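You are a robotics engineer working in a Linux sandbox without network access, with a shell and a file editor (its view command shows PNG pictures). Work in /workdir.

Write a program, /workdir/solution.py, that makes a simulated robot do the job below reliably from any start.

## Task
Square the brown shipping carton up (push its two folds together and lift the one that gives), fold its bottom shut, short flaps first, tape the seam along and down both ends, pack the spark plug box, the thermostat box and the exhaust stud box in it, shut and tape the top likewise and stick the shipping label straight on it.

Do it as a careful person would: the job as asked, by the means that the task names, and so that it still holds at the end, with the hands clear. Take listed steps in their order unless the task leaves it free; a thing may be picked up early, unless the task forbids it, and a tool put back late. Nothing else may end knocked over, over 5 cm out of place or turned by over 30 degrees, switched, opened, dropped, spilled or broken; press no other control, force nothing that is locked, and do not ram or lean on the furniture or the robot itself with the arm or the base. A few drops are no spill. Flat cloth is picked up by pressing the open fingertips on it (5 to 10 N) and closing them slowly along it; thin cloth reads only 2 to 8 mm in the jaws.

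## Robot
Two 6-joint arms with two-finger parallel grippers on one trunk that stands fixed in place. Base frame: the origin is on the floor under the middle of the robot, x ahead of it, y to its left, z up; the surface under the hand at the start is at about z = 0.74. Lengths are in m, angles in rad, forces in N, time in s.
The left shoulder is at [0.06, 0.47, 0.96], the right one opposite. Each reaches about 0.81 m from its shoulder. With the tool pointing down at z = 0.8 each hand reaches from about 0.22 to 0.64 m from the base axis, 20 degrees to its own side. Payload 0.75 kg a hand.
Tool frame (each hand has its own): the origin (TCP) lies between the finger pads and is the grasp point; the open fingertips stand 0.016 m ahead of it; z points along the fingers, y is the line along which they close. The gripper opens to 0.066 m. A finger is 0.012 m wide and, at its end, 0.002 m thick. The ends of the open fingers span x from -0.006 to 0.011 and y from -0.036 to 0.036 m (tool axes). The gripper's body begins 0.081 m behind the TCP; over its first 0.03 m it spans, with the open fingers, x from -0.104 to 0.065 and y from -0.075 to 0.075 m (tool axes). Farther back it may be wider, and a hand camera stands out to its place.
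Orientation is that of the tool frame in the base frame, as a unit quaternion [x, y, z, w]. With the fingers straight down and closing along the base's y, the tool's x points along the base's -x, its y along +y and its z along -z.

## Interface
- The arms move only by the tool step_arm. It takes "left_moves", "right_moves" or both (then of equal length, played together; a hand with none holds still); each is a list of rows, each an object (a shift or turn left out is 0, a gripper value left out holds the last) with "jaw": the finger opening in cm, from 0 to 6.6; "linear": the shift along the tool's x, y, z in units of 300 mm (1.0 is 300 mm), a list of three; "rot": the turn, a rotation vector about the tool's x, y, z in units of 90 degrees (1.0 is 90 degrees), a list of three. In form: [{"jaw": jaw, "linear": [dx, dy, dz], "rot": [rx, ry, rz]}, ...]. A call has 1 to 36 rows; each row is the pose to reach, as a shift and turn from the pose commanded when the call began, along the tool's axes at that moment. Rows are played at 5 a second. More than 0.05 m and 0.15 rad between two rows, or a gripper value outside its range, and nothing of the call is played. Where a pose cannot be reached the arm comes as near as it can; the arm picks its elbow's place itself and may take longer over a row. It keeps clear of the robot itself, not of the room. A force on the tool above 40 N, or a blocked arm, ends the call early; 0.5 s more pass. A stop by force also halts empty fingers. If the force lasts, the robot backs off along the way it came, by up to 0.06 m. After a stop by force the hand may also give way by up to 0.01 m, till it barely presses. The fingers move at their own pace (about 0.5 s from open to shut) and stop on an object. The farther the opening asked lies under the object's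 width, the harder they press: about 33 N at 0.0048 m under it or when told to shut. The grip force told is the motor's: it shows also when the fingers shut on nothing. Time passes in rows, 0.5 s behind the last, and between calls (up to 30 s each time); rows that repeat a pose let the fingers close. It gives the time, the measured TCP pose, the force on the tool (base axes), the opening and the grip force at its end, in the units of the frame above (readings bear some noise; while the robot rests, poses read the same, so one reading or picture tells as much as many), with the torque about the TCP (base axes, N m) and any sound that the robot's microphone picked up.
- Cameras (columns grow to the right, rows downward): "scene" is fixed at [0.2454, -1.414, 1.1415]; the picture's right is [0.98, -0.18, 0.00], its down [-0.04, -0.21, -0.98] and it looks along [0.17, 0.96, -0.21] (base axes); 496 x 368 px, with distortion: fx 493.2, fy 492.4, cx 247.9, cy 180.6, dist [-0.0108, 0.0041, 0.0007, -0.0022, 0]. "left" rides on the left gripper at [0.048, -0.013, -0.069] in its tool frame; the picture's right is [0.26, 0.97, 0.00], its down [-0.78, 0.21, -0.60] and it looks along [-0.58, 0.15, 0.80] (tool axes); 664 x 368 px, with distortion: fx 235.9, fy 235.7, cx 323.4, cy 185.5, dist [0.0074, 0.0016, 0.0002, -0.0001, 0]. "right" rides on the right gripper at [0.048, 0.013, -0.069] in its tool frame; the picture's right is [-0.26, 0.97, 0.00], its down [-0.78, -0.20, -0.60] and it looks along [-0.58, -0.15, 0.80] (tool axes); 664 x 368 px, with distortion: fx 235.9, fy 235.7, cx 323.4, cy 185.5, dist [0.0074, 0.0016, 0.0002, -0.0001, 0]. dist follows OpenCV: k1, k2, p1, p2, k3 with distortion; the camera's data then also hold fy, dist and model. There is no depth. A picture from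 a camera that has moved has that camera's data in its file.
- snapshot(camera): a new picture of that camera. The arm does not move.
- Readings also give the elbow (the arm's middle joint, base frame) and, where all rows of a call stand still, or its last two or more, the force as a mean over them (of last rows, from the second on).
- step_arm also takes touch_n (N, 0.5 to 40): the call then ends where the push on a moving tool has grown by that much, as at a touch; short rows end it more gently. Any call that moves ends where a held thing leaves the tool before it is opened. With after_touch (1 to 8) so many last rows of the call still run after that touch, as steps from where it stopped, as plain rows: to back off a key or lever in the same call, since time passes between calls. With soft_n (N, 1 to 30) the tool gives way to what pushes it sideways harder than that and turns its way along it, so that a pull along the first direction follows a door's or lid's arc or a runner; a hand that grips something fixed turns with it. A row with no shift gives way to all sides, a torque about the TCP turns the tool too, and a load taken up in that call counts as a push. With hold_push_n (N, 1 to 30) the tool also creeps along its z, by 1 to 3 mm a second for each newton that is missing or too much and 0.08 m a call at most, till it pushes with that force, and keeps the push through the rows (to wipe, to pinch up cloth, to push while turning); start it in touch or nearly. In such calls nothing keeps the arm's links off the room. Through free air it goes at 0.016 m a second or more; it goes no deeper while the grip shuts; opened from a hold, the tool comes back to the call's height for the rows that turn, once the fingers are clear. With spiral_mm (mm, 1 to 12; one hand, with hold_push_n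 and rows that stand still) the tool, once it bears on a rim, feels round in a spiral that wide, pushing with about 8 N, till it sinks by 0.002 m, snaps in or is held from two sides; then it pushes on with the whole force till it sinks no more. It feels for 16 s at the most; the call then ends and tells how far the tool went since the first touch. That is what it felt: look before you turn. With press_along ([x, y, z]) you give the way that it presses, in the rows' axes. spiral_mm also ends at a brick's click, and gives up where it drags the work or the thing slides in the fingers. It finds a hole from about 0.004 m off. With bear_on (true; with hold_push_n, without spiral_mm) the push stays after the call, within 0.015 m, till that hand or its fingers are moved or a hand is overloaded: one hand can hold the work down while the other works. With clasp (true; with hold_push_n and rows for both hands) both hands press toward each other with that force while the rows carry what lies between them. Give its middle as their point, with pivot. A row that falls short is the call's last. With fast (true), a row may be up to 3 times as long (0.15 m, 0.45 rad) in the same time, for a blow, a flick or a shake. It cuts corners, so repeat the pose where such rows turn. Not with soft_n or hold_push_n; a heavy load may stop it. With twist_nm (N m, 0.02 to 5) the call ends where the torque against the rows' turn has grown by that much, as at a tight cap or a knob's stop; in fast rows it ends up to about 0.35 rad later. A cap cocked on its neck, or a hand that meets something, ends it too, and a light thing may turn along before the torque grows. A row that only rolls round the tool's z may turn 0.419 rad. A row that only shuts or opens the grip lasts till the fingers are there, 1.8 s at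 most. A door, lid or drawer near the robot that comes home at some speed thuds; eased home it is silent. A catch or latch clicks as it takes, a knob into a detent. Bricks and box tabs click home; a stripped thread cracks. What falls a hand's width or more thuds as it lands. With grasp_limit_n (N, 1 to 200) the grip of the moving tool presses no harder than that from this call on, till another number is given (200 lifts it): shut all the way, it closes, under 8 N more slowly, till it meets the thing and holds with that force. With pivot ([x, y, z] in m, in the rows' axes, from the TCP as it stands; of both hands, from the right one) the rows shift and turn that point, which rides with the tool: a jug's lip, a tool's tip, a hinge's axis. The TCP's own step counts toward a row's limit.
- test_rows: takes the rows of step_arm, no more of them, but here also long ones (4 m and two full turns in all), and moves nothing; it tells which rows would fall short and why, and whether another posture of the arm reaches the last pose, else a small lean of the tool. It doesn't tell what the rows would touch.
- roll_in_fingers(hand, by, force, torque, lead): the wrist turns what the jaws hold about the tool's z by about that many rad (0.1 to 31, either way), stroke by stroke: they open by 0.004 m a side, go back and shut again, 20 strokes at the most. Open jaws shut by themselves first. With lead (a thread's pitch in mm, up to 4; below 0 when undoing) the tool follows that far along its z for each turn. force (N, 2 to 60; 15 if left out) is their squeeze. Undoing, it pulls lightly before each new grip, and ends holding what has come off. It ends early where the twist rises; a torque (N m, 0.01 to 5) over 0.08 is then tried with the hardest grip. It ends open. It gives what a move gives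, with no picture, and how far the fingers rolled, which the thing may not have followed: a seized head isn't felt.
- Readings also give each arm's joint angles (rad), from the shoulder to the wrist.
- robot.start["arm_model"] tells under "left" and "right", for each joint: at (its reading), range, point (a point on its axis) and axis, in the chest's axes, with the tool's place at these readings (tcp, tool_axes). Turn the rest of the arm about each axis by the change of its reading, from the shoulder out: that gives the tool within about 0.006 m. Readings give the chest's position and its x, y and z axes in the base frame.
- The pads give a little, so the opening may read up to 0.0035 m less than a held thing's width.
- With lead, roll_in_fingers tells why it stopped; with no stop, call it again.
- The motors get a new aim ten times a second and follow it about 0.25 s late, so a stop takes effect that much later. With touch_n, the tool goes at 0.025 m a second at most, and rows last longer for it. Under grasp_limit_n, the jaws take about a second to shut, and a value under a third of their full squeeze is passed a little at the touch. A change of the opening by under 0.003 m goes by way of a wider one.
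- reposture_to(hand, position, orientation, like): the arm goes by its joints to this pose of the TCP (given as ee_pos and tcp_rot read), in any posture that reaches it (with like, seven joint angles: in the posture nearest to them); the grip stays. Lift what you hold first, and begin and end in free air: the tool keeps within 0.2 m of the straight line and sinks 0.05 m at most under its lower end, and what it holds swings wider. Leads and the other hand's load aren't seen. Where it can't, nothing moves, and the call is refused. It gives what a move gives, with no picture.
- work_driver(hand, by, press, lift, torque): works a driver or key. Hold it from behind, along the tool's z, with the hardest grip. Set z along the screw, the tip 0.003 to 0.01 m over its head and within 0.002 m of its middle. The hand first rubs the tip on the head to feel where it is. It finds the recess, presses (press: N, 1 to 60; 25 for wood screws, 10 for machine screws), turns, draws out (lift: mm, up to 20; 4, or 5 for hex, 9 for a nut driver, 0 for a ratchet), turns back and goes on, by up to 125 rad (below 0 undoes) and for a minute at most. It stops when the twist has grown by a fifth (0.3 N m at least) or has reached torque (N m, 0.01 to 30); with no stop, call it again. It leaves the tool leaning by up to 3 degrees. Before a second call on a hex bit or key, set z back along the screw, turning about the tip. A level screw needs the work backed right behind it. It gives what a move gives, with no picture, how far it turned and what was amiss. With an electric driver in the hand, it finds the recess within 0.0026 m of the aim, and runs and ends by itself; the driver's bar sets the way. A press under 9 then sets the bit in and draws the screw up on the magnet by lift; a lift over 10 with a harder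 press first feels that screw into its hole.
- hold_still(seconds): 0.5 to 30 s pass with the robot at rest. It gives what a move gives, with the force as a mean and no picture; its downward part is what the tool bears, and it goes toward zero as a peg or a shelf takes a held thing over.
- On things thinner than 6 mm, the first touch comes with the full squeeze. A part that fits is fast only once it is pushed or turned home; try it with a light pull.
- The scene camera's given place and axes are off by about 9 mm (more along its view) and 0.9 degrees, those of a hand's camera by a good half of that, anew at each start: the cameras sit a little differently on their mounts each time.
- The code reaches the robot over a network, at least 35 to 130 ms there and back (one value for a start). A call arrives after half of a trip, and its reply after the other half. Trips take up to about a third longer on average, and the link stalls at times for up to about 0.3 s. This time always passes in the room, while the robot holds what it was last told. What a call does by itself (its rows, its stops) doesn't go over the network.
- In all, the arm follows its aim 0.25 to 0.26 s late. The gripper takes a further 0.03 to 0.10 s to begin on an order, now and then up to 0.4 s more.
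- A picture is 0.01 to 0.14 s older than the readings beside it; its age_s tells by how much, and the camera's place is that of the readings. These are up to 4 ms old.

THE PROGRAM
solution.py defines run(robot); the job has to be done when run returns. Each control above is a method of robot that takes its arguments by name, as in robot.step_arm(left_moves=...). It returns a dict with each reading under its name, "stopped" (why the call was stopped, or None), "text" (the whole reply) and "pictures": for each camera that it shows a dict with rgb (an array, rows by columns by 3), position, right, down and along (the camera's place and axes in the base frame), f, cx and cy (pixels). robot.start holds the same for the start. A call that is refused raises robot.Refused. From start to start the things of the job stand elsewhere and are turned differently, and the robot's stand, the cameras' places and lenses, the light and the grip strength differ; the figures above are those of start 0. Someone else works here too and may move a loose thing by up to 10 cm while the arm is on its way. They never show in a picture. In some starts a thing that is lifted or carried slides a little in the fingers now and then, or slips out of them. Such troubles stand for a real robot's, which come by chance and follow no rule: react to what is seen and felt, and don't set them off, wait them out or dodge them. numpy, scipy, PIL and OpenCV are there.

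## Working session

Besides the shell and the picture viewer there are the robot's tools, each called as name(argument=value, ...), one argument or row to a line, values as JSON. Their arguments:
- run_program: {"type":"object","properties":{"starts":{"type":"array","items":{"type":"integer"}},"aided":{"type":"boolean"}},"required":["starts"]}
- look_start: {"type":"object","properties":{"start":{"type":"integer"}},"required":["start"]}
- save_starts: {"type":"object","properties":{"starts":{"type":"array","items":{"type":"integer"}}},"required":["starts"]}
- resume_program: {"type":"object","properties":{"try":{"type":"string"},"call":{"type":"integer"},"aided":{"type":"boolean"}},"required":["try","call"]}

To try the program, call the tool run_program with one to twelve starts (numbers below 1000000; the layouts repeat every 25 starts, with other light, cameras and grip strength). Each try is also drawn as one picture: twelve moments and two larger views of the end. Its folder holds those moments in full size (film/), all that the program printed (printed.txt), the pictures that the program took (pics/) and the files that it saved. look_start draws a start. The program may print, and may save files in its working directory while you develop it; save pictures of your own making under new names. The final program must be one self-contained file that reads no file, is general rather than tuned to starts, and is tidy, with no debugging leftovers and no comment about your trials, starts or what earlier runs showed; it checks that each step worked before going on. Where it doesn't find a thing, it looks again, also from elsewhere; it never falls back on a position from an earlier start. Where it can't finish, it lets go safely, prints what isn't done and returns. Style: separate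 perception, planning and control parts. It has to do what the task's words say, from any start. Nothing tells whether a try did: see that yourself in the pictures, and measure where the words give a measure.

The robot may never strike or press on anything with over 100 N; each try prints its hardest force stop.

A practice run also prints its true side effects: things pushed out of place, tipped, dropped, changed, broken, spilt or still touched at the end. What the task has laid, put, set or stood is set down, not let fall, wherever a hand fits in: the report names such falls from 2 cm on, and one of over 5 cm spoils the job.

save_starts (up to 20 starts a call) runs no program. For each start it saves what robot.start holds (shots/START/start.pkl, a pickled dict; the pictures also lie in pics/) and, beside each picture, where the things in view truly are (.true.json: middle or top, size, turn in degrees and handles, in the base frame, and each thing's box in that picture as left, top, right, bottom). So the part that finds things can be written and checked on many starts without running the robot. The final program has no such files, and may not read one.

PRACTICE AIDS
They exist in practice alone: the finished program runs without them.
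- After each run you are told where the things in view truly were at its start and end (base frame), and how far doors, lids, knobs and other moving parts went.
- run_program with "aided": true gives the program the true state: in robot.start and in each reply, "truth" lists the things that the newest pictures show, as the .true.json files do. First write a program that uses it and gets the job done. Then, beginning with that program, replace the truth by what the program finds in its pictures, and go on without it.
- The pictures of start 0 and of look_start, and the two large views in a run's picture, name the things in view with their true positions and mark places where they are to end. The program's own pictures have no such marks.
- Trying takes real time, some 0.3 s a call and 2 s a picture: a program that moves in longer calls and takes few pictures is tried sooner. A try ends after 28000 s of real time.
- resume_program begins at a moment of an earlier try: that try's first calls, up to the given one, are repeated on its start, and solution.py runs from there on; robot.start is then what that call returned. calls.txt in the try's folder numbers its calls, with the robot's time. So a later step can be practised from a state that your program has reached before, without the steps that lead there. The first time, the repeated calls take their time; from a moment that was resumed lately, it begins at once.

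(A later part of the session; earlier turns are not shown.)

run_program(
  starts=[0,1,2,3,4,5,6,7,8,9,10,11],
  aided=true,
)

```text
start 0: the program ran to its end; ended at 56 s after 34 calls; force stops 0; side effects: none; picture: runs/043_start0/film.png
truly, at the start (base frame, m): brown shipping carton middle [0.437, -0.207, 0.742], turned -77.0 degrees; spark plug box middle [0.338, 0.032, 0.76], turned 40.0 degrees; brown shipping carton inside top [0.394, -0.217, 0.818], turned -77.0 degrees; thermostat box middle [0.354, 0.176, 0.76], turned -137.0 degrees; exhaust stud box middle [0.534, 0.161, 0.755], turned 66.0 degrees; shipping label middle [0.582, -0.001, 0.815], turned -63.0 degrees; brown shipping carton left bottom flap middle [0.346, -0.192, 0.748], turned to 0.0 degrees (shut 90.0, open 0.0); brown shipping carton front bottom flap middle [0.351, -0.227, 0.742], turned to 0.0 degrees (shut 90.0, open 0.0); brown shipping carton left wall middle [0.429, -0.173, 0.748], turned to 2.0 degrees (shut 90.0, open 0.0); brown shipping carton back bottom flap middle [0.386, -0.373, 0.751], turned to 0.0 degrees (shut 90.0, open 0.0); brown shipping carton back wall middle [0.472, -0.352, 0.751], turned to 178.0 degrees (shut 90.0, open 0.0); brown shipping carton right bottom flap middle [0.398, -0.406, 0.744], turned to -0.0 degrees (shut 90.0, open 0.0); brown shipping carton left top flap middle [0.511, -0.153, 0.748], turned to 0.0 degrees (shut 90.0, open 0.0); brown shipping carton front top flap middle [0.523, -0.186, 0.742], turned to 0.0 degrees (shut 90.0, open 0.0); label feeder middle [0.611, 0.014, 0.777], turned -63.0 degrees; brown shipping carton back top flap middle [0.558, -0.332, 0.751], turned to 0.0 degrees (shut 90.0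, open 0.0)
truly, at the end (base frame, m): spark plug box middle [0.338, 0.032, 0.76], turned 40.0 degrees; brown shipping carton inside top [0.394, -0.217, 0.818], turned -77.0 degrees; thermostat box middle [0.354, 0.176, 0.76], turned -137.0 degrees; exhaust stud box middle [0.534, 0.161, 0.755], turned 66.0 degrees; shipping label middle [0.582, -0.001, 0.815], turned -63.0 degrees; red tape gun middle [0.454, -0.586, 0.769], turned 10.0 degrees; brown shipping carton right bottom flap middle [0.398, -0.406, 0.744], turned to -0.0 degrees (shut 90.0, open 0.0); brown shipping carton back bottom flap middle [0.386, -0.373, 0.751], turned to 0.0 degrees (shut 90.0, open 0.0); brown shipping carton back wall middle [0.472, -0.352, 0.751], turned to 178.0 degrees (shut 90.0, open 0.0); brown shipping carton right top flap middle [0.563, -0.367, 0.744], turned to -0.0 degrees (shut 90.0, open 0.0); brown shipping carton back top flap middle [0.558, -0.332, 0.751], turned to 0.0 degrees (shut 90.0, open 0.0); brown shipping carton front bottom flap middle [0.351, -0.227, 0.742], turned to 0.0 degrees (shut 90.0, open 0.0); label feeder middle [0.611, 0.014, 0.777], turned -63.0 degrees; brown shipping carton left bottom flap middle [0.346, -0.192, 0.748], turned to 0.0 degrees (shut 90.0, open 0.0); brown shipping carton left wall middle [0.429, -0.173, 0.748], turned to 2.0 degrees (shut 90.0, open 0.0); brown shipping carton front top flap middle [0.523, -0.186, 0.742], turned to 0.0 degrees (shut 90.0, open 0.0)
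truly, parts that move: brown shipping carton left bottom flap turns from 90 (shut) to 0 (open) degrees: 0 at the start, 0 to 0 on the way, 0 at the end; brown shipping carton front bottom flap turns from 90 (shut) to 0 (open) degrees: 0 at the start, 0 to 0 on the way, 0 at the end; brown shipping carton left wall turns from 90 (shut) to 0 (open) degrees: 2 at the start, 2 to 2 on the way, 2 at the end; brown shipping carton back bottom flap turns from 90 (shut) to 0 (open) degrees: 0 at the start, 0 to 0 on the way, 0 at the end; brown shipping carton back wall turns from 90 (shut) to 0 (open) degrees: 178 at the start, 178 to 178 on the way, 178 at the end; brown shipping carton right bottom flap turns from 90 (shut) to 0 (open) degrees: -0 at the start, -0 to -0 on the way, -0 at the end; brown shipping carton left top flap turns from 90 (shut) to 0 (open) degrees: 0 at the start, 0 to 0 on the way, 0 at the end; brown shipping carton front top flap turns from 90 (shut) to 0 (open) degrees: 0 at the start, 0 to 0 on the way, 0 at the end
ck calibrate 34

start 1: the program ran to its end; ended at 60 s after 34 calls; force stops 0; side effects: none; picture: runs/043_start1/film.png
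truly, at the start (base frame, m): brown shipping carton middle [0.467, -0.113, 0.742], turned -109.0 degrees; spark plug box middle [0.414, 0.088, 0.76], turned 157.0 degrees; brown shipping carton inside top [0.425, -0.098, 0.818], turned -109.0 degrees; thermostat box middle [0.311, 0.183, 0.76], turned 69.0 degrees; exhaust stud box middle [0.436, 0.202, 0.755], turned 131.0 degrees; shipping label middle [0.533, 0.13, 0.815], turned -90.0 degrees; brown shipping carton back bottom flap middle [0.334, -0.225, 0.751], turned to 0.0 degrees (shut 90.0, open 0.0); brown shipping carton front bottom flap middle [0.383, -0.084, 0.742], turned to 0.0 degrees (shut 90.0, open 0.0); brown shipping carton right bottom flap middle [0.326, -0.26, 0.744], turned to -0.0 degrees (shut 90.0, open 0.0); brown shipping carton left bottom flap middle [0.398, -0.052, 0.748], turned to 0.0 degrees (shut 90.0, open 0.0); brown shipping carton back wall middle [0.418, -0.254, 0.751], turned to 178.0 degrees (shut 90.0, open 0.0); brown shipping carton left wall middle [0.478, -0.079, 0.748], turned to 2.0 degrees (shut 90.0, open 0.0); label feeder middle [0.566, 0.13, 0.777], turned -90.0 degrees; brown shipping carton back top flap middle [0.502, -0.283, 0.751], turned to 0.0 degrees (shut 90.0, open 0.0); brown shipping carton front top flap middle [0.551, -0.142, 0.742], turned to 0.0 degrees (shut 90.0, open 0.0); brown shipping carton left top flap middle [0.558, -0.107, 0.748], turned to 0.0 degrees (shut 90.0, open 0.0)
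truly, at the end (base frame, m): brown shipping carton middle [0.467, -0.113, 0.742], turned -109.0 degrees; spark plug box middle [0.414, 0.088, 0.76], turned 157.0 degrees; brown shipping carton inside top [0.425, -0.098, 0.818], turned -109.0 degrees; thermostat box middle [0.311, 0.183, 0.76], turned 69.0 degrees; exhaust stud box middle [0.436, 0.202, 0.755], turned 131.0 degrees; shipping label middle [0.533, 0.13, 0.815], turned -90.0 degrees; red tape gun middle [0.404, -0.536, 0.769], turned 10.0 degrees; label feeder middle [0.566, 0.13, 0.777], turned -90.0 degrees; brown shipping carton right wall middle [0.406, -0.288, 0.744], turned to 2.0 degrees (shut 90.0, open 0.0); brown shipping carton back top flap middle [0.502, -0.283, 0.751], turned to 0.0 degrees (shut 90.0, open 0.0); brown shipping carton back wall middle [0.418, -0.254, 0.751], turned to 178.0 degrees (shut 90.0, open 0.0); brown shipping carton right bottom flap middle [0.326, -0.26, 0.744], turned to -0.0 degrees (shut 90.0, open 0.0); brown shipping carton left bottom flap middle [0.398, -0.052, 0.748], turned to 0.0 degrees (shut 90.0, open 0.0); brown shipping carton back bottom flap middle [0.334, -0.225, 0.751], turned to 0.0 degrees (shut 90.0, open 0.0); brown shipping carton front bottom flap middle [0.383, -0.084, 0.742], turned to 0.0 degrees (shut 90.0, open 0.0); brown shipping carton left wall middle [0.478, -0.079, 0.748], turned to 2.0 degrees (shut 90.0, open 0.0)
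truly, parts that move: brown shipping carton back bottom flap turns from 90 (shut) to 0 (open) degrees: 0 at the start, 0 to 0 on the way, 0 at the end; brown shipping carton front bottom flap turns from 90 (shut) to 0 (open) degrees: 0 at the start, 0 to 0 on the way, 0 at the end; brown shipping carton right bottom flap turns from 90 (shut) to 0 (open) degrees: -0 at the start, -0 to -0 on the way, -0 at the end; brown shipping carton left bottom flap turns from 90 (shut) to 0 (open) degrees: 0 at the start, 0 to 0 on the way, 0 at the end; brown shipping carton back wall turns from 90 (shut) to 0 (open) degrees: 178 at the start, 178 to 178 on the way, 178 at the end; brown shipping carton left wall turns from 90 (shut) to 0 (open) degrees: 2 at the start, 2 to 2 on the way, 2 at the end; brown shipping carton back top flap turns from 90 (shut) to 0 (open) degrees: 0 at the start, 0 to 0 on the way, 0 at the end; brown shipping carton front top flap turns from 90 (shut) to 0 (open) degrees: 0 at the start, 0 to 0 on the way, 0 at the end
ck calibrate 34

start 2: the program ran to its end; ended at 56 s after 34 calls; force stops 0; side effects: none; picture: runs/043_start2/film.png
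truly, at the start (base frame, m): brown shipping carton middle [0.416, -0.079, 0.742], turned -101.0 degrees; spark plug box middle [0.552, 0.275, 0.76], turned 171.0 degrees; brown shipping carton inside top [0.372, -0.07, 0.818], turned -101.0 degrees; thermostat box middle [0.351, 0.173, 0.76], turned 173.0 degrees; exhaust stud box middle [0.495, 0.115, 0.755], turned 145.0 degrees; shipping label middle [0.627, 0.085, 0.815], turned -66.0 degrees; brown shipping carton front bottom flap middle [0.329, -0.061, 0.742], turned to 0.0 degrees (shut 90.0, open 0.0); brown shipping carton back bottom flap middle [0.299, -0.208, 0.751], turned to 0.0 degrees (shut 90.0, open 0.0); brown shipping carton left bottom flap middle [0.34, -0.028, 0.748], turned to 0.0 degrees (shut 90.0, open 0.0); brown shipping carton back wall middle [0.387, -0.226, 0.751], turned to 178.0 degrees (shut 90.0, open 0.0); brown shipping carton left wall middle [0.423, -0.044, 0.748], turned to 2.0 degrees (shut 90.0, open 0.0); brown shipping carton front top flap middle [0.503, -0.096, 0.742], turned to 0.0 degrees (shut 90.0, open 0.0); brown shipping carton back top flap middle [0.474, -0.243, 0.751], turned to 0.0 degrees (shut 90.0, open 0.0); brown shipping carton left top flap middle [0.506, -0.061, 0.748], turned to 0.0 degrees (shut 90.0, open 0.0); label feeder middle [0.657, 0.099, 0.777], turned -66.0 degrees
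truly, at the end (base frame, m): brown shipping carton middle [0.416, -0.079, 0.742], turned -101.0 degrees; spark plug box middle [0.552, 0.275, 0.76], turned 171.0 degrees; brown shipping carton inside top [0.372, -0.07, 0.818], turned -101.0 degrees; thermostat box middle [0.351, 0.173, 0.76], turned 173.0 degrees; exhaust stud box middle [0.495, 0.115, 0.755], turned 145.0 degrees; shipping label middle [0.627, 0.085, 0.815], turned -66.0 degrees; red tape gun middle [0.454, -0.536, 0.769], turned 10.0 degrees; brown shipping carton left bottom flap middle [0.34, -0.028, 0.748], turned to 0.0 degrees (shut 90.0, open 0.0); brown shipping carton right wall middle [0.38, -0.26, 0.744], turned to 2.0 degrees (shut 90.0, open 0.0); brown shipping carton left wall middle [0.423, -0.044, 0.748], turned to 2.0 degrees (shut 90.0, open 0.0); brown shipping carton back top flap middle [0.474, -0.243, 0.751], turned to 0.0 degrees (shut 90.0, open 0.0); brown shipping carton back wall middle [0.387, -0.226, 0.751], turned to 178.0 degrees (shut 90.0, open 0.0); brown shipping carton right bottom flap middle [0.296, -0.244, 0.744], turned to -0.0 degrees (shut 90.0, open 0.0); brown shipping carton front bottom flap middle [0.329, -0.061, 0.742], turned to 0.0 degrees (shut 90.0, open 0.0); label feeder middle [0.657, 0.099, 0.777], turned -66.0 degrees; brown shipping carton back bottom flap middle [0.299, -0.208, 0.751], turned to 0.0 degrees (shut 90.0, open 0.0)
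truly, parts that move: brown shipping carton front bottom flap turns from 90 (shut) to 0 (open) degrees: 0 at the start, 0 to 0 on the way, 0 at the end; brown shipping carton back bottom flap turns from 90 (shut) to 0 (open) degrees: 0 at the start, 0 to 0 on the way, 0 at the end; brown shipping carton left bottom flap turns from 90 (shut) to 0 (open) degrees: 0 at the start, 0 to 0 on the way, 0 at the end; brown shipping carton back wall turns from 90 (shut) to 0 (open) degrees: 178 at the start, 178 to 178 on the way, 178 at the end; brown shipping carton left wall turns from 90 (shut) to 0 (open) degrees: 2 at the start, 2 to 2 on the way, 2 at the end; brown shipping carton front top flap turns from 90 (shut) to 0 (open) degrees: 0 at the start, 0 to 0 on the way, 0 at the end; brown shipping carton back top flap turns from 90 (shut) to 0 (open) degrees: 0 at the start, 0 to 0 on the way, 0 at the end; brown shipping carton left top flap turns from 90 (shut) to 0 (open) degrees: 0 at the start, 0 to 0 on the way, 0 at the end
ck calibrate 34

start 3: the program ran to its end; ended at 58 s after 34 calls; force stops 0; side effects: none; picture: runs/043_start3/film.png
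truly, at the start (base frame, m): spark plug box middle [0.475, 0.067, 0.76], turned 150.0 degrees; brown shipping carton inside top [0.431, -0.168, 0.818], turned -99.0 degrees; thermostat box middle [0.372, 0.206, 0.76], turned 140.0 degrees; exhaust stud box middle [0.585, 0.048, 0.755], turned -68.0 degrees; shipping label middle [0.678, 0.128, 0.815], turned -90.0 degrees; brown shipping carton left bottom flap middle [0.397, -0.127, 0.748], turned to 0.0 degrees (shut 90.0, open 0.0); brown shipping carton front bottom flap middle [0.388, -0.161, 0.742], turned to 0.0 degrees (shut 90.0, open 0.0); brown shipping carton back bottom flap middle [0.363, -0.309, 0.751], turned to 0.0 degrees (shut 90.0, open 0.0); brown shipping carton left wall middle [0.481, -0.14, 0.748], turned to 2.0 degrees (shut 90.0, open 0.0); brown shipping carton back wall middle [0.451, -0.323, 0.751], turned to 178.0 degrees (shut 90.0, open 0.0); brown shipping carton left top flap middle [0.565, -0.154, 0.748], turned to 0.0 degrees (shut 90.0, open 0.0); brown shipping carton front top flap middle [0.563, -0.19, 0.742], turned to 0.0 degrees (shut 90.0, open 0.0); brown shipping carton back top flap middle [0.539, -0.337, 0.751], turned to 0.0 degrees (shut 90.0, open 0.0)
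truly, at the end (base frame, m): spark plug box middle [0.475, 0.067, 0.76], turned 150.0 degrees; brown shipping carton inside top [0.431, -0.168, 0.818], turned -99.0 degrees; thermostat box middle [0.372, 0.206, 0.76], turned 140.0 degrees; exhaust stud box middle [0.585, 0.048, 0.755], turned -68.0 degrees; shipping label middle [0.678, 0.128, 0.815], turned -90.0 degrees; red tape gun middle [0.504, -0.536, 0.769], turned 10.0 degrees; brown shipping carton right wall middle [0.445, -0.358, 0.744], turned to 2.0 degrees (shut 90.0, open 0.0); brown shipping carton right bottom flap middle [0.361, -0.344, 0.744], turned to -0.0 degrees (shut 90.0, open 0.0); brown shipping carton back wall middle [0.451, -0.323, 0.751], turned to 178.0 degrees (shut 90.0, open 0.0); brown shipping carton back bottom flap middle [0.363, -0.309, 0.751], turned to 0.0 degrees (shut 90.0, open 0.0); brown shipping carton right top flap middle [0.529, -0.371, 0.744], turned to -0.0 degrees (shut 90.0, open 0.0); brown shipping carton back top flap middle [0.539, -0.337, 0.751], turned to 0.0 degrees (shut 90.0, open 0.0); label feeder middle [0.711, 0.128, 0.777], turned -90.0 degrees; brown shipping carton left bottom flap middle [0.397, -0.127, 0.748], turned to 0.0 degrees (shut 90.0, open 0.0); brown shipping carton front bottom flap middle [0.388, -0.161, 0.742], turned to 0.0 degrees (shut 90.0, open 0.0)
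truly, parts that move: brown shipping carton left bottom flap turns from 90 (shut) to 0 (open) degrees: 0 at the start, 0 to 0 on the way, 0 at the end; brown shipping carton front bottom flap turns from 90 (shut) to 0 (open) degrees: 0 at the start, 0 to 0 on the way, 0 at the end; brown shipping carton back bottom flap turns from 90 (shut) to 0 (open) degrees: 0 at the start, 0 to 0 on the way, 0 at the end; brown shipping carton left wall turns from 90 (shut) to 0 (open) degrees: 2 at the start, 2 to 2 on the way, 2 at the end; brown shipping carton back wall turns from 90 (shut) to 0 (open) degrees: 178 at the start, 178 to 178 on the way, 178 at the end; brown shipping carton left top flap turns from 90 (shut) to 0 (open) degrees: 0 at the start, 0 to 0 on the way, 0 at the end; brown shipping carton front top flap turns from 90 (shut) to 0 (open) degrees: 0 at the start, 0 to 0 on the way, 0 at the end; brown shipping carton back top flap turns from 90 (shut) to 0 (open) degrees: 0 at the start, 0 to 0 on the way, 0 at the end
ck calibrate 34

start 4: the program ran to its end; ended at 53 s after 34 calls; force stops 0; side effects: none; picture: runs/043_start4/film.png
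truly, at the start (base frame, m): brown shipping carton middle [0.476, -0.172, 0.742], turned -87.0 degrees; spark plug box middle [0.452, 0.231, 0.76], turned -10.0 degrees; brown shipping carton inside top [0.432, -0.175, 0.818], turned -87.0 degrees; thermostat box middle [0.55, -0.018, 0.76], turned -78.0 degrees; exhaust stud box middle [0.444, 0.059, 0.755], turned -145.0 degrees; shipping label middle [0.533, 0.13, 0.815], turned -90.0 degrees; brown shipping carton left bottom flap middle [0.39, -0.142, 0.748], turned to 0.0 degrees (shut 90.0, open 0.0); brown shipping carton front bottom flap middle [0.388, -0.177, 0.742], turned to 0.0 degrees (shut 90.0, open 0.0); brown shipping carton left wall middle [0.474, -0.137, 0.748], turned to 2.0 degrees (shut 90.0, open 0.0); brown shipping carton back bottom flap middle [0.397, -0.327, 0.751], turned to 0.0 degrees (shut 90.0, open 0.0); brown shipping carton back wall middle [0.485, -0.322, 0.751], turned to 178.0 degrees (shut 90.0, open 0.0); brown shipping carton right bottom flap middle [0.403, -0.362, 0.744], turned to -0.0 degrees (shut 90.0, open 0.0); brown shipping carton left top flap middle [0.559, -0.132, 0.748], turned to 0.0 degrees (shut 90.0, open 0.0); brown shipping carton front top flap middle [0.565, -0.167, 0.742], turned to 0.0 degrees (shut 90.0, open 0.0); label feeder middle [0.566, 0.13, 0.777], turned -90.0 degrees; brown shipping carton back top flap middle [0.574, -0.317, 0.751], turned to 0.0 degrees (shut 90.0, open 0.0)
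truly, at the end (base frame, m): spark plug box middle [0.452, 0.231, 0.76], turned -10.0 degrees; brown shipping carton inside top [0.432, -0.175, 0.818], turned -87.0 degrees; thermostat box middle [0.55, -0.018, 0.76], turned -78.0 degrees; exhaust stud box middle [0.444, 0.059, 0.755], turned -145.0 degrees; shipping label middle [0.533, 0.13, 0.815], turned -90.0 degrees; red tape gun middle [0.404, -0.536, 0.769], turned 10.0 degrees; brown shipping carton right bottom flap middle [0.403, -0.362, 0.744], turned to -0.0 degrees (shut 90.0, open 0.0); brown shipping carton back bottom flap middle [0.397, -0.327, 0.751], turned to 0.0 degrees (shut 90.0, open 0.0); brown shipping carton right wall middle [0.487, -0.357, 0.744], turned to 2.0 degrees (shut 90.0, open 0.0); label feeder middle [0.566, 0.13, 0.777], turned -90.0 degrees; brown shipping carton back wall middle [0.485, -0.322, 0.751], turned to 178.0 degrees (shut 90.0, open 0.0); brown shipping carton right top flap middle [0.572, -0.352, 0.744], turned to -0.0 degrees (shut 90.0, open 0.0); brown shipping carton back top flap middle [0.574, -0.317, 0.751], turned to 0.0 degrees (shut 90.0, open 0.0); brown shipping carton front bottom flap middle [0.388, -0.177, 0.742], turned to 0.0 degrees (shut 90.0, open 0.0); brown shipping carton left bottom flap middle [0.39, -0.142, 0.748], turned to 0.0 degrees (shut 90.0, open 0.0)
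truly, parts that move: brown shipping carton left bottom flap turns from 90 (shut) to 0 (open) degrees: 0 at the start, 0 to 0 on the way, 0 at the end; brown shipping carton front bottom flap turns from 90 (shut) to 0 (open) degrees: 0 at the start, 0 to 0 on the way, 0 at the end; brown shipping carton left wall turns from 90 (shut) to 0 (open) degrees: 2 at the start, 2 to 2 on the way, 2 at the end; brown shipping carton back bottom flap turns from 90 (shut) to 0 (open) degrees: 0 at the start, 0 to 0 on the way, 0 at the end; brown shipping carton back wall turns from 90 (shut) to 0 (open) degrees: 178 at the start, 178 to 178 on the way, 178 at the end; brown shipping carton right bottom flap turns from 90 (shut) to 0 (open) degrees: -0 at the start, -0 to -0 on the way, -0 at the end; brown shipping carton left top flap turns from 90 (shut) to 0 (open) degrees: 0 at the start, 0 to 0 on the way, 0 at the end; brown shipping carton front top flap turns from 90 (shut) to 0 (open) degrees: 0 at the start, 0 to 0 on the way, 0 at the end
ck calibrate 34

start 5: the program ran to its end; ended at 58 s after 34 calls; force stops 0; side effects: none; picture: runs/043_start5/film.png
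truly, at the start (base frame, m): brown shipping carton middle [0.379, -0.128, 0.742], turned -70.0 degrees; spark plug box middle [0.457, 0.074, 0.76], turned 153.0 degrees; brown shipping carton inside top [0.337, -0.143, 0.818], turned -70.0 degrees; thermostat box middle [0.296, 0.115, 0.76], turned 37.0 degrees; exhaust stud box middle [0.438, 0.208, 0.755], turned -33.0 degrees; shipping label middle [0.612, 0.073, 0.815], turned -77.0 degrees; brown shipping carton back wall middle [0.431, -0.269, 0.751], turned to 178.0 degrees (shut 90.0, open 0.0); brown shipping carton left wall middle [0.367, -0.095, 0.748], turned to 2.0 degrees (shut 90.0, open 0.0); brown shipping carton front bottom flap middle [0.296, -0.159, 0.742], turned to 0.0 degrees (shut 90.0, open 0.0); brown shipping carton back bottom flap middle [0.347, -0.299, 0.751], turned to 0.0 degrees (shut 90.0, open 0.0); brown shipping carton left bottom flap middle [0.287, -0.124, 0.748], turned to 0.0 degrees (shut 90.0, open 0.0); brown shipping carton right wall middle [0.443, -0.302, 0.744], turned to 2.0 degrees (shut 90.0, open 0.0); brown shipping carton front top flap middle [0.463, -0.098, 0.742], turned to 0.0 degrees (shut 90.0, open 0.0); brown shipping carton back top flap middle [0.514, -0.238, 0.751], turned to 0.0 degrees (shut 90.0, open 0.0); brown shipping carton left top flap middle [0.447, -0.066, 0.748], turned to 0.0 degrees (shut 90.0, open 0.0); brown shipping carton right bottom flap middle [0.363, -0.331, 0.744], turned to -0.0 degrees (shut 90.0, open 0.0)
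truly, at the end (base frame, m): brown shipping carton middle [0.379, -0.128, 0.742], turned -70.0 degrees; spark plug box middle [0.457, 0.074, 0.76], turned 153.0 degrees; brown shipping carton inside top [0.337, -0.143, 0.818], turned -70.0 degrees; thermostat box middle [0.296, 0.115, 0.76], turned 37.0 degrees; exhaust stud box middle [0.438, 0.208, 0.755], turned -33.0 degrees; shipping label middle [0.612, 0.073, 0.815], turned -77.0 degrees; red tape gun middle [0.404, -0.536, 0.769], turned 10.0 degrees; brown shipping carton right bottom flap middle [0.363, -0.331, 0.744], turned to -0.0 degrees (shut 90.0, open 0.0); brown shipping carton back bottom flap middle [0.347, -0.299, 0.751], turned to 0.0 degrees (shut 90.0, open 0.0); brown shipping carton right wall middle [0.443, -0.302, 0.744], turned to 2.0 degrees (shut 90.0, open 0.0); brown shipping carton back wall middle [0.431, -0.269, 0.751], turned to 178.0 degrees (shut 90.0, open 0.0); brown shipping carton right top flap middle [0.523, -0.273, 0.744], turned to -0.0 degrees (shut 90.0, open 0.0); label feeder middle [0.644, 0.08, 0.777], turned -77.0 degrees; brown shipping carton back top flap middle [0.514, -0.238, 0.751], turned to 0.0 degrees (shut 90.0, open 0.0); brown shipping carton left top flap middle [0.447, -0.066, 0.748], turned to 0.0 degrees (shut 90.0, open 0.0); brown shipping carton left wall middle [0.367, -0.095, 0.748], turned to 2.0 degrees (shut 90.0, open 0.0)
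truly, parts that move: brown shipping carton back wall turns from 90 (shut) to 0 (open) degrees: 178 at the start, 178 to 178 on the way, 178 at the end; brown shipping carton left wall turns from 90 (shut) to 0 (open) degrees: 2 at the start, 2 to 2 on the way, 2 at the end; brown shipping carton front bottom flap turns from 90 (shut) to 0 (open) degrees: 0 at the start, 0 to 0 on the way, 0 at the end; brown shipping carton back bottom flap turns from 90 (shut) to 0 (open) degrees: 0 at the start, 0 to 0 on the way, 0 at the end; brown shipping carton left bottom flap turns from 90 (shut) to 0 (open) degrees: 0 at the start, 0 to 0 on the way, 0 at the end; brown shipping carton right wall turns from 90 (shut) to 0 (open) degrees: 2 at the start, 2 to 2 on the way, 2 at the end; brown shipping carton front top flap turns from 90 (shut) to 0 (open) degrees: 0 at the start, 0 to 0 on the way, 0 at the end; brown shipping carton back top flap turns from 90 (shut) to 0 (open) degrees: 0 at the start, 0 to 0 on the way, 0 at the end
ck calibrate 34

start 6: the program ran to its end; ended at 61 s after 35 calls; force stops 0; side effects: none; picture: runs/043_start6/film.png
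truly, at the start (base frame, m): brown shipping carton middle [0.439, -0.249, 0.742], turned -129.0 degrees; spark plug box middle [0.405, -0.044, 0.76], turned -76.0 degrees; brown shipping carton inside top [0.404, -0.221, 0.818], turned -129.0 degrees; thermostat box middle [0.449, 0.09, 0.76], turned -90.0 degrees; exhaust stud box middle [0.379, 0.2, 0.755], turned 91.0 degrees; shipping label middle [0.546, -0.047, 0.815], turned -70.0 degrees; brown shipping carton back wall middle [0.345, -0.366, 0.751], turned to 178.0 degrees (shut 90.0, open 0.0); brown shipping carton back top flap middle [0.414, -0.421, 0.751], turned to 0.0 degrees (shut 90.0, open 0.0); brown shipping carton back bottom flap middle [0.275, -0.31, 0.751], turned to 0.0 degrees (shut 90.0, open 0.0); brown shipping carton left wall middle [0.461, -0.222, 0.748], turned to 2.0 degrees (shut 90.0, open 0.0); brown shipping carton front top flap middle [0.508, -0.305, 0.742], turned to 0.0 degrees (shut 90.0, open 0.0); brown shipping carton left top flap middle [0.527, -0.275, 0.748], turned to 0.0 degrees (shut 90.0, open 0.0); brown shipping carton front bottom flap middle [0.369, -0.193, 0.742], turned to 0.0 degrees (shut 90.0, open 0.0); brown shipping carton left bottom flap middle [0.395, -0.168, 0.748], turned to 0.0 degrees (shut 90.0, open 0.0); label feeder middle [0.577, -0.036, 0.777], turned -70.0 degrees; red tape gun middle [0.404, -0.636, 0.769], turned 10.0 degrees
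truly, at the end (base frame, m): spark plug box middle [0.405, -0.044, 0.76], turned -76.0 degrees; brown shipping carton inside top [0.404, -0.221, 0.818], turned -129.0 degrees; thermostat box middle [0.449, 0.09, 0.76], turned -90.0 degrees; exhaust stud box middle [0.379, 0.2, 0.755], turned 91.0 degrees; shipping label middle [0.546, -0.047, 0.815], turned -70.0 degrees; red tape gun middle [0.404, -0.636, 0.769], turned 10.0 degrees; brown shipping carton back top flap middle [0.414, -0.421, 0.751], turned to 0.0 degrees (shut 90.0, open 0.0); brown shipping carton back wall middle [0.345, -0.366, 0.751], turned to 178.0 degrees (shut 90.0, open 0.0); brown shipping carton back bottom flap middle [0.275, -0.31, 0.751], turned to 0.0 degrees (shut 90.0, open 0.0); brown shipping carton front top flap middle [0.508, -0.305, 0.742], turned to 0.0 degrees (shut 90.0, open 0.0); brown shipping carton left top flap middle [0.527, -0.275, 0.748], turned to 0.0 degrees (shut 90.0, open 0.0); brown shipping carton left wall middle [0.461, -0.222, 0.748], turned to 2.0 degrees (shut 90.0, open 0.0); label feeder middle [0.577, -0.036, 0.777], turned -70.0 degrees; brown shipping carton front bottom flap middle [0.369, -0.193, 0.742], turned to 0.0 degrees (shut 90.0, open 0.0); leaflet middle [0.757, -0.43, 0.873], turned -94.0 degrees; brown shipping carton left bottom flap middle [0.395, -0.168, 0.748], turned to 0.0 degrees (shut 90.0, open 0.0)
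truly, parts that move: brown shipping carton back wall turns from 90 (shut) to 0 (open) degrees: 178 at the start, 178 to 178 on the way, 178 at the end; brown shipping carton back top flap turns from 90 (shut) to 0 (open) degrees: 0 at the start, 0 to 0 on the way, 0 at the end; brown shipping carton back bottom flap turns from 90 (shut) to 0 (open) degrees: 0 at the start, 0 to 0 on the way, 0 at the end; brown shipping carton left wall turns from 90 (shut) to 0 (open) degrees: 2 at the start, 2 to 2 on the way, 2 at the end; brown shipping carton front top flap turns from 90 (shut) to 0 (open) degrees: 0 at the start, 0 to 0 on the way, 0 at the end; brown shipping carton left top flap turns from 90 (shut) to 0 (open) degrees: 0 at the start, 0 to 0 on the way, 0 at the end; brown shipping carton front bottom flap turns from 90 (shut) to 0 (open) degrees: 0 at the start, 0 to 0 on the way, 0 at the end; brown shipping carton left bottom flap turns from 90 (shut) to 0 (open) degrees: 0 at the start, 0 to 0 on the way, 0 at the end
ck calibrate 35

start 7: the program ran to its end; ended at 61 s after 34 calls; force stops 0; side effects: none; picture: runs/043_start7/film.png
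truly, at the start (base frame, m): brown shipping carton middle [0.382, -0.135, 0.742], turned -87.0 degrees; spark plug box middle [0.347, 0.096, 0.76], turned -70.0 degrees; brown shipping carton inside top [0.338, -0.138, 0.818], turned -87.0 degrees; thermostat box middle [0.418, 0.202, 0.76], turned 133.0 degrees; exhaust stud box middle [0.591, -0.047, 0.755], turned -95.0 degrees; shipping label middle [0.529, 0.14, 0.815], turned -89.0 degrees; brown shipping carton left bottom flap middle [0.295, -0.105, 0.748], turned to 0.0 degrees (shut 90.0, open 0.0); brown shipping carton front bottom flap middle [0.293, -0.14, 0.742], turned to 0.0 degrees (shut 90.0, open 0.0); brown shipping carton left wall middle [0.38, -0.1, 0.748], turned to 2.0 degrees (shut 90.0, open 0.0); label feeder middle [0.562, 0.141, 0.777], turned -89.0 degrees; brown shipping carton back bottom flap middle [0.301, -0.29, 0.751], turned to 0.0 degrees (shut 90.0, open 0.0); brown shipping carton back wall middle [0.39, -0.285, 0.751], turned to 178.0 degrees (shut 90.0, open 0.0); brown shipping carton left top flap middle [0.465, -0.096, 0.748], turned to 0.0 degrees (shut 90.0, open 0.0); brown shipping carton front top flap middle [0.471, -0.131, 0.742], turned to 0.0 degrees (shut 90.0, open 0.0); brown shipping carton back top flap middle [0.479, -0.28, 0.751], turned to 0.0 degrees (shut 90.0, open 0.0)
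truly, at the end (base frame, m): brown shipping carton middle [0.382, -0.135, 0.742], turned -87.0 degrees; spark plug box middle [0.347, 0.096, 0.76], turned -70.0 degrees; brown shipping carton inside top [0.338, -0.138, 0.818], turned -87.0 degrees; thermostat box middle [0.418, 0.202, 0.76], turned 133.0 degrees; exhaust stud box middle [0.591, -0.047, 0.755], turned -95.0 degrees; shipping label middle [0.529, 0.14, 0.815], turned -89.0 degrees; red tape gun middle [0.404, -0.536, 0.769], turned 10.0 degrees; label feeder middle [0.562, 0.141, 0.777], turned -89.0 degrees; brown shipping carton right wall middle [0.392, -0.32, 0.744], turned to 2.0 degrees (shut 90.0, open 0.0); brown shipping carton right bottom flap middle [0.307, -0.325, 0.744], turned to -0.0 degrees (shut 90.0, open 0.0); brown shipping carton back wall middle [0.39, -0.285, 0.751], turned to 178.0 degrees (shut 90.0, open 0.0); brown shipping carton back bottom flap middle [0.301, -0.29, 0.751], turned to 0.0 degrees (shut 90.0, open 0.0); brown shipping carton back top flap middle [0.479, -0.28, 0.751], turned to 0.0 degrees (shut 90.0, open 0.0); brown shipping carton left wall middle [0.38, -0.1, 0.748], turned to 2.0 degrees (shut 90.0, open 0.0); leaflet middle [0.697, -0.307, 0.873], turned -91.0 degrees; brown shipping carton left top flap middle [0.465, -0.096, 0.748], turned to 0.0 degrees (shut 90.0, open 0.0)
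truly, parts that move: brown shipping carton left bottom flap turns from 90 (shut) to 0 (open) degrees: 0 at the start, 0 to 0 on the way, 0 at the end; brown shipping carton front bottom flap turns from 90 (shut) to 0 (open) degrees: 0 at the start, 0 to 0 on the way, 0 at the end; brown shipping carton left wall turns from 90 (shut) to 0 (open) degrees: 2 at the start, 2 to 2 on the way, 2 at the end; brown shipping carton back bottom flap turns from 90 (shut) to 0 (open) degrees: 0 at the start, 0 to 0 on the way, 0 at the end; brown shipping carton back wall turns from 90 (shut) to 0 (open) degrees: 178 at the start, 178 to 178 on the way, 178 at the end; brown shipping carton left top flap turns from 90 (shut) to 0 (open) degrees: 0 at the start, 0 to 0 on the way, 0 at the end; brown shipping carton front top flap turns from 90 (shut) to 0 (open) degrees: 0 at the start, 0 to 0 on the way, 0 at the end; brown shipping carton back top flap turns from 90 (shut) to 0 (open) degrees: 0 at the start, 0 to 0 on the way, 0 at the end
ck calibrate 34

start 8: the program ran to its end; ended at 64 s after 34 calls; force stops 0; side effects: none; picture: runs/043_start8/film.png
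truly, at the start (base frame, m): brown shipping carton middle [0.348, -0.057, 0.742], turned -91.0 degrees; spark plug box middle [0.33, 0.169, 0.76], turned 22.0 degrees; brown shipping carton inside top [0.303, -0.057, 0.818], turned -91.0 degrees; thermostat box middle [0.449, 0.134, 0.76], turned -173.0 degrees; exhaust stud box middle [0.446, 0.298, 0.755], turned -9.0 degrees; shipping label middle [0.552, 0.212, 0.815], turned -60.0 degrees; brown shipping carton left bottom flap middle [0.264, -0.021, 0.748], turned to 0.0 degrees (shut 90.0, open 0.0); brown shipping carton front bottom flap middle [0.259, -0.056, 0.742], turned to 0.0 degrees (shut 90.0, open 0.0); brown shipping carton left wall middle [0.349, -0.022, 0.748], turned to 2.0 degrees (shut 90.0, open 0.0); brown shipping carton back bottom flap middle [0.256, -0.206, 0.751], turned to 0.0 degrees (shut 90.0, open 0.0); brown shipping carton back wall middle [0.345, -0.207, 0.751], turned to 178.0 degrees (shut 90.0, open 0.0); brown shipping carton left top flap middle [0.433, -0.024, 0.748], turned to 0.0 degrees (shut 90.0, open 0.0); brown shipping carton front top flap middle [0.437, -0.059, 0.742], turned to 0.0 degrees (shut 90.0, open 0.0); brown shipping carton right bottom flap middle [0.26, -0.241, 0.744], turned to -0.0 degrees (shut 90.0, open 0.0); brown shipping carton right wall middle [0.345, -0.243, 0.744], turned to 2.0 degrees (shut 90.0, open 0.0); brown shipping carton back top flap middle [0.434, -0.209, 0.751], turned to 0.0 degrees (shut 90.0, open 0.0)
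truly, at the end (base frame, m): brown shipping carton middle [0.348, -0.057, 0.742], turned -91.0 degrees; spark plug box middle [0.33, 0.169, 0.76], turned 22.0 degrees; brown shipping carton inside top [0.303, -0.057, 0.818], turned -91.0 degrees; thermostat box middle [0.449, 0.134, 0.76], turned -173.0 degrees; exhaust stud box middle [0.446, 0.298, 0.755], turned -9.0 degrees; shipping label middle [0.552, 0.212, 0.815], turned -60.0 degrees; red tape gun middle [0.404, -0.486, 0.769], turned 10.0 degrees; label feeder middle [0.58, 0.229, 0.777], turned -60.0 degrees; brown shipping carton left wall middle [0.349, -0.022, 0.748], turned to 2.0 degrees (shut 90.0, open 0.0); brown shipping carton left top flap middle [0.433, -0.024, 0.748], turned to 0.0 degrees (shut 90.0, open 0.0); brown shipping carton right top flap middle [0.43, -0.244, 0.744], turned to -0.0 degrees (shut 90.0, open 0.0); brown shipping carton right wall middle [0.345, -0.243, 0.744], turned to 2.0 degrees (shut 90.0, open 0.0); brown shipping carton left bottom flap middle [0.264, -0.021, 0.748], turned to 0.0 degrees (shut 90.0, open 0.0); brown shipping carton back top flap middle [0.434, -0.209, 0.751], turned to 0.0 degrees (shut 90.0, open 0.0); brown shipping carton right bottom flap middle [0.26, -0.241, 0.744], turned to -0.0 degrees (shut 90.0, open 0.0); brown shipping carton back wall middle [0.345, -0.207, 0.751], turned to 178.0 degrees (shut 90.0, open 0.0)
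truly, parts that move: brown shipping carton left bottom flap turns from 90 (shut) to 0 (open) degrees: 0 at the start, 0 to 0 on the way, 0 at the end; brown shipping carton front bottom flap turns from 90 (shut) to 0 (open) degrees: 0 at the start, 0 to 0 on the way, 0 at the end; brown shipping carton left wall turns from 90 (shut) to 0 (open) degrees: 2 at the start, 2 to 2 on the way, 2 at the end; brown shipping carton back bottom flap turns from 90 (shut) to 0 (open) degrees: 0 at the start, 0 to 0 on the way, 0 at the end; brown shipping carton back wall turns from 90 (shut) to 0 (open) degrees: 178 at the start, 178 to 178 on the way, 178 at the end; brown shipping carton left top flap turns from 90 (shut) to 0 (open) degrees: 0 at the start, 0 to 0 on the way, 0 at the end; brown shipping carton front top flap turns from 90 (shut) to 0 (open) degrees: 0 at the start, 0 to 0 on the way, 0 at the end; brown shipping carton right bottom flap turns from 90 (shut) to 0 (open) degrees: -0 at the start, -0 to -0 on the way, -0 at the end
ck calibrate 34

start 9: the program ran to its end; ended at 60 s after 34 calls; force stops 0; side effects: none; picture: runs/043_start9/film.png
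truly, at the start (base frame, m): spark plug box middle [0.405, 0.102, 0.76], turned 18.0 degrees; brown shipping carton inside top [0.405, -0.099, 0.818], turned -104.0 degrees; thermostat box middle [0.402, 0.28, 0.76], turned 118.0 degrees; exhaust stud box middle [0.497, 0.11, 0.755], turned 32.0 degrees; shipping label middle [0.667, 0.119, 0.815], turned -90.0 degrees; brown shipping carton front bottom flap middle [0.363, -0.089, 0.742], turned to 0.0 degrees (shut 90.0, open 0.0); brown shipping carton left bottom flap middle [0.375, -0.055, 0.748], turned to 0.0 degrees (shut 90.0, open 0.0); brown shipping carton back bottom flap middle [0.325, -0.234, 0.751], turned to 0.0 degrees (shut 90.0, open 0.0); brown shipping carton left wall middle [0.457, -0.076, 0.748], turned to 2.0 degrees (shut 90.0, open 0.0); brown shipping carton back wall middle [0.412, -0.256, 0.751], turned to 178.0 degrees (shut 90.0, open 0.0); brown shipping carton right bottom flap middle [0.321, -0.269, 0.744], turned to -0.0 degrees (shut 90.0, open 0.0); brown shipping carton right wall middle [0.403, -0.29, 0.744], turned to 2.0 degrees (shut 90.0, open 0.0); brown shipping carton left top flap middle [0.54, -0.097, 0.748], turned to 0.0 degrees (shut 90.0, open 0.0); brown shipping carton front top flap middle [0.535, -0.132, 0.742], turned to 0.0 degrees (shut 90.0, open 0.0); brown shipping carton back top flap middle [0.498, -0.278, 0.751], turned to 0.0 degrees (shut 90.0, open 0.0); brown shipping carton right top flap middle [0.485, -0.311, 0.744], turned to -0.0 degrees (shut 90.0, open 0.0)
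truly, at the end (base frame, m): spark plug box middle [0.405, 0.102, 0.76], turned 18.0 degrees; brown shipping carton inside top [0.405, -0.099, 0.818], turned -104.0 degrees; thermostat box middle [0.402, 0.28, 0.76], turned 118.0 degrees; exhaust stud box middle [0.497, 0.11, 0.755], turned 32.0 degrees; shipping label middle [0.667, 0.119, 0.815], turned -90.0 degrees; red tape gun middle [0.454, -0.486, 0.769], turned 10.0 degrees; brown shipping carton right wall middle [0.403, -0.29, 0.744], turned to 2.0 degrees (shut 90.0, open 0.0); brown shipping carton right bottom flap middle [0.321, -0.269, 0.744], turned to -0.0 degrees (shut 90.0, open 0.0); brown shipping carton back wall middle [0.412, -0.256, 0.751], turned to 178.0 degrees (shut 90.0, open 0.0); brown shipping carton back top flap middle [0.498, -0.278, 0.751], turned to 0.0 degrees (shut 90.0, open 0.0); brown shipping carton left bottom flap middle [0.375, -0.055, 0.748], turned to 0.0 degrees (shut 90.0, open 0.0); brown shipping carton back bottom flap middle [0.325, -0.234, 0.751], turned to 0.0 degrees (shut 90.0, open 0.0); brown shipping carton left wall middle [0.457, -0.076, 0.748], turned to 2.0 degrees (shut 90.0, open 0.0); brown shipping carton front bottom flap middle [0.363, -0.089, 0.742], turned to 0.0 degrees (shut 90.0, open 0.0); label feeder middle [0.7, 0.119, 0.777], turned -90.0 degrees; brown shipping carton left top flap middle [0.54, -0.097, 0.748], turned to 0.0 degrees (shut 90.0, open 0.0)
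truly, parts that move: brown shipping carton front bottom flap turns from 90 (shut) to 0 (open) degrees: 0 at the start, 0 to 0 on the way, 0 at the end; brown shipping carton left bottom flap turns from 90 (shut) to 0 (open) degrees: 0 at the start, 0 to 0 on the way, 0 at the end; brown shipping carton back bottom flap turns from 90 (shut) to 0 (open) degrees: 0 at the start, 0 to 0 on the way, 0 at the end; brown shipping carton left wall turns from 90 (shut) to 0 (open) degrees: 2 at the start, 2 to 2 on the way, 2 at the end; brown shipping carton back wall turns from 90 (shut) to 0 (open) degrees: 178 at the start, 178 to 178 on the way, 178 at the end; brown shipping carton right bottom flap turns from 90 (shut) to 0 (open) degrees: -0 at the start, -0 to -0 on the way, -0 at the end; brown shipping carton right wall turns from 90 (shut) to 0 (open) degrees: 2 at the start, 2 to 2 on the way, 2 at the end; brown shipping carton left top flap turns from 90 (shut) to 0 (open) degrees: 0 at the start, 0 to 0 on the way, 0 at the end
ck calibrate 34

start 10: the program ran to its end; ended at 63 s after 34 calls; force stops 0; side effects: none; picture: runs/043_start10/film.png
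truly, at the start (base frame, m): brown shipping carton middle [0.281, -0.167, 0.742], turned -86.0 degrees; spark plug box middle [0.444, 0.001, 0.76], turned 32.0 degrees; brown shipping carton inside top [0.236, -0.17, 0.818], turned -86.0 degrees; thermostat box middle [0.355, 0.22, 0.76], turned 39.0 degrees; exhaust stud box middle [0.31, 0.015, 0.755], turned -75.0 degrees; shipping label middle [0.589, 0.005, 0.815], turned -92.0 degrees; brown shipping carton back top flap middle [0.379, -0.311, 0.751], turned to 0.0 degrees (shut 90.0, open 0.0); brown shipping carton back wall middle [0.29, -0.316, 0.751], turned to 178.0 degrees (shut 90.0, open 0.0); brown shipping carton front top flap middle [0.369, -0.161, 0.742], turned to 0.0 degrees (shut 90.0, open 0.0); brown shipping carton left top flap middle [0.363, -0.126, 0.748], turned to 0.0 degrees (shut 90.0, open 0.0); brown shipping carton back bottom flap middle [0.202, -0.322, 0.751], turned to 0.0 degrees (shut 90.0, open 0.0); brown shipping carton left wall middle [0.278, -0.132, 0.748], turned to 2.0 degrees (shut 90.0, open 0.0); brown shipping carton front bottom flap middle [0.192, -0.173, 0.742], turned to 0.0 degrees (shut 90.0, open 0.0); brown shipping carton left bottom flap middle [0.194, -0.137, 0.748], turned to 0.0 degrees (shut 90.0, open 0.0); label feeder middle [0.622, 0.003, 0.777], turned -92.0 degrees; red tape gun middle [0.404, -0.586, 0.769], turned 10.0 degrees
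truly, at the end (base frame, m): brown shipping carton middle [0.281, -0.167, 0.742], turned -86.0 degrees; spark plug box middle [0.444, 0.001, 0.76], turned 32.0 degrees; brown shipping carton inside top [0.236, -0.17, 0.818], turned -86.0 degrees; thermostat box middle [0.355, 0.22, 0.76], turned 39.0 degrees; exhaust stud box middle [0.31, 0.015, 0.755], turned -75.0 degrees; shipping label middle [0.589, 0.005, 0.815], turned -92.0 degrees; red tape gun middle [0.404, -0.586, 0.769], turned 10.0 degrees; brown shipping carton right top flap middle [0.378, -0.346, 0.744], turned to -0.0 degrees (shut 90.0, open 0.0); brown shipping carton right wall middle [0.293, -0.352, 0.744], turned to 2.0 degrees (shut 90.0, open 0.0); brown shipping carton back top flap middle [0.379, -0.311, 0.751], turned to 0.0 degrees (shut 90.0, open 0.0); brown shipping carton back wall middle [0.29, -0.316, 0.751], turned to 178.0 degrees (shut 90.0, open 0.0); brown shipping carton back bottom flap middle [0.202, -0.322, 0.751], turned to 0.0 degrees (shut 90.0, open 0.0); label feeder middle [0.622, 0.003, 0.777], turned -92.0 degrees; brown shipping carton left top flap middle [0.363, -0.126, 0.748], turned to 0.0 degrees (shut 90.0, open 0.0); brown shipping carton front top flap middle [0.369, -0.161, 0.742], turned to 0.0 degrees (shut 90.0, open 0.0); brown shipping carton left wall middle [0.278, -0.132, 0.748], turned to 2.0 degrees (shut 90.0, open 0.0)
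truly, parts that move: brown shipping carton back top flap turns from 90 (shut) to 0 (open) degrees: 0 at the start, 0 to 0 on the way, 0 at the end; brown shipping carton back wall turns from 90 (shut) to 0 (open) degrees: 178 at the start, 178 to 178 on the way, 178 at the end; brown shipping carton front top flap turns from 90 (shut) to 0 (open) degrees: 0 at the start, 0 to 0 on the way, 0 at the end; brown shipping carton left top flap turns from 90 (shut) to 0 (open) degrees: 0 at the start, 0 to 0 on the way, 0 at the end; brown shipping carton back bottom flap turns from 90 (shut) to 0 (open) degrees: 0 at the start, 0 to 0 on the way, 0 at the end; brown shipping carton left wall turns from 90 (shut) to 0 (open) degrees: 2 at the start, 2 to 2 on the way, 2 at the end; brown shipping carton front bottom flap turns from 90 (shut) to 0 (open) degrees: 0 at the start, 0 to 0 on the way, 0 at the end; brown shipping carton left bottom flap turns from 90 (shut) to 0 (open) degrees: 0 at the start, 0 to 0 on the way, 0 at the end
ck calibrate 34

start 11: the program ran to its end; ended at 61 s after 34 calls; force stops 0; side effects: none; picture: runs/043_start11/film.png
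truly, at the start (base frame, m): brown shipping carton middle [0.361, -0.136, 0.742], turned -63.0 degrees; spark plug box middle [0.306, 0.112, 0.76], turned 92.0 degrees; brown shipping carton inside top [0.321, -0.157, 0.818], turned -63.0 degrees; thermostat box middle [0.369, 0.272, 0.76], turned 39.0 degrees; exhaust stud box middle [0.399, 0.055, 0.755], turned 11.0 degrees; shipping label middle [0.533, 0.076, 0.815], turned -64.0 degrees; brown shipping carton left wall middle [0.345, -0.105, 0.748], turned to 2.0 degrees (shut 90.0, open 0.0); brown shipping carton left bottom flap middle [0.27, -0.144, 0.748], turned to 0.0 degrees (shut 90.0, open 0.0); brown shipping carton front bottom flap middle [0.282, -0.177, 0.742], turned to 0.0 degrees (shut 90.0, open 0.0); brown shipping carton left top flap middle [0.421, -0.066, 0.748], turned to 0.0 degrees (shut 90.0, open 0.0); brown shipping carton front top flap middle [0.44, -0.095, 0.742], turned to 0.0 degrees (shut 90.0, open 0.0); brown shipping carton back wall middle [0.43, -0.269, 0.751], turned to 178.0 degrees (shut 90.0, open 0.0); brown shipping carton back bottom flap middle [0.351, -0.31, 0.751], turned to 0.0 degrees (shut 90.0, open 0.0); brown shipping carton back top flap middle [0.509, -0.229, 0.751], turned to 0.0 degrees (shut 90.0, open 0.0); brown shipping carton right wall middle [0.446, -0.301, 0.744], turned to 2.0 degrees (shut 90.0, open 0.0); brown shipping carton right bottom flap middle [0.37, -0.34, 0.744], turned to -0.0 degrees (shut 90.0, open 0.0)
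truly, at the end (base frame, m): brown shipping carton middle [0.361, -0.136, 0.742], turned -63.0 degrees; spark plug box middle [0.306, 0.112, 0.76], turned 92.0 degrees; brown shipping carton inside top [0.321, -0.157, 0.818], turned -63.0 degrees; thermostat box middle [0.369, 0.272, 0.76], turned 39.0 degrees; exhaust stud box middle [0.399, 0.055, 0.755], turned 11.0 degrees; shipping label middle [0.533, 0.076, 0.815], turned -64.0 degrees; red tape gun middle [0.404, -0.536, 0.769], turned 10.0 degrees; brown shipping carton right bottom flap middle [0.37, -0.34, 0.744], turned to -0.0 degrees (shut 90.0, open 0.0); brown shipping carton back bottom flap middle [0.351, -0.31, 0.751], turned to 0.0 degrees (shut 90.0, open 0.0); label feeder middle [0.562, 0.09, 0.777], turned -64.0 degrees; brown shipping carton right wall middle [0.446, -0.301, 0.744], turned to 2.0 degrees (shut 90.0, open 0.0); brown shipping carton back wall middle [0.43, -0.269, 0.751], turned to 178.0 degrees (shut 90.0, open 0.0); brown shipping carton left top flap middle [0.421, -0.066, 0.748], turned to 0.0 degrees (shut 90.0, open 0.0); brown shipping carton back top flap middle [0.509, -0.229, 0.751], turned to 0.0 degrees (shut 90.0, open 0.0); brown shipping carton left wall middle [0.345, -0.105, 0.748], turned to 2.0 degrees (shut 90.0, open 0.0); brown shipping carton front top flap middle [0.44, -0.095, 0.742], turned to 0.0 degrees (shut 90.0, open 0.0)
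truly, parts that move: brown shipping carton left wall turns from 90 (shut) to 0 (open) degrees: 2 at the start, 2 to 2 on the way, 2 at the end; brown shipping carton left bottom flap turns from 90 (shut) to 0 (open) degrees: 0 at the start, 0 to 0 on the way, 0 at the end; brown shipping carton front bottom flap turns from 90 (shut) to 0 (open) degrees: 0 at the start, 0 to 0 on the way, 0 at the end; brown shipping carton left top flap turns from 90 (shut) to 0 (open) degrees: 0 at the start, 0 to 0 on the way, 0 at the end; brown shipping carton front top flap turns from 90 (shut) to 0 (open) degrees: 0 at the start, 0 to 0 on the way, 0 at the end; brown shipping carton back wall turns from 90 (shut) to 0 (open) degrees: 178 at the start, 178 to 178 on the way, 178 at the end; brown shipping carton back bottom flap turns from 90 (shut) to 0 (open) degrees: 0 at the start, 0 to 0 on the way, 0 at the end; brown shipping carton back top flap turns from 90 (shut) to 0 (open) degrees: 0 at the start, 0 to 0 on the way, 0 at the end
ck calibrate 34
```

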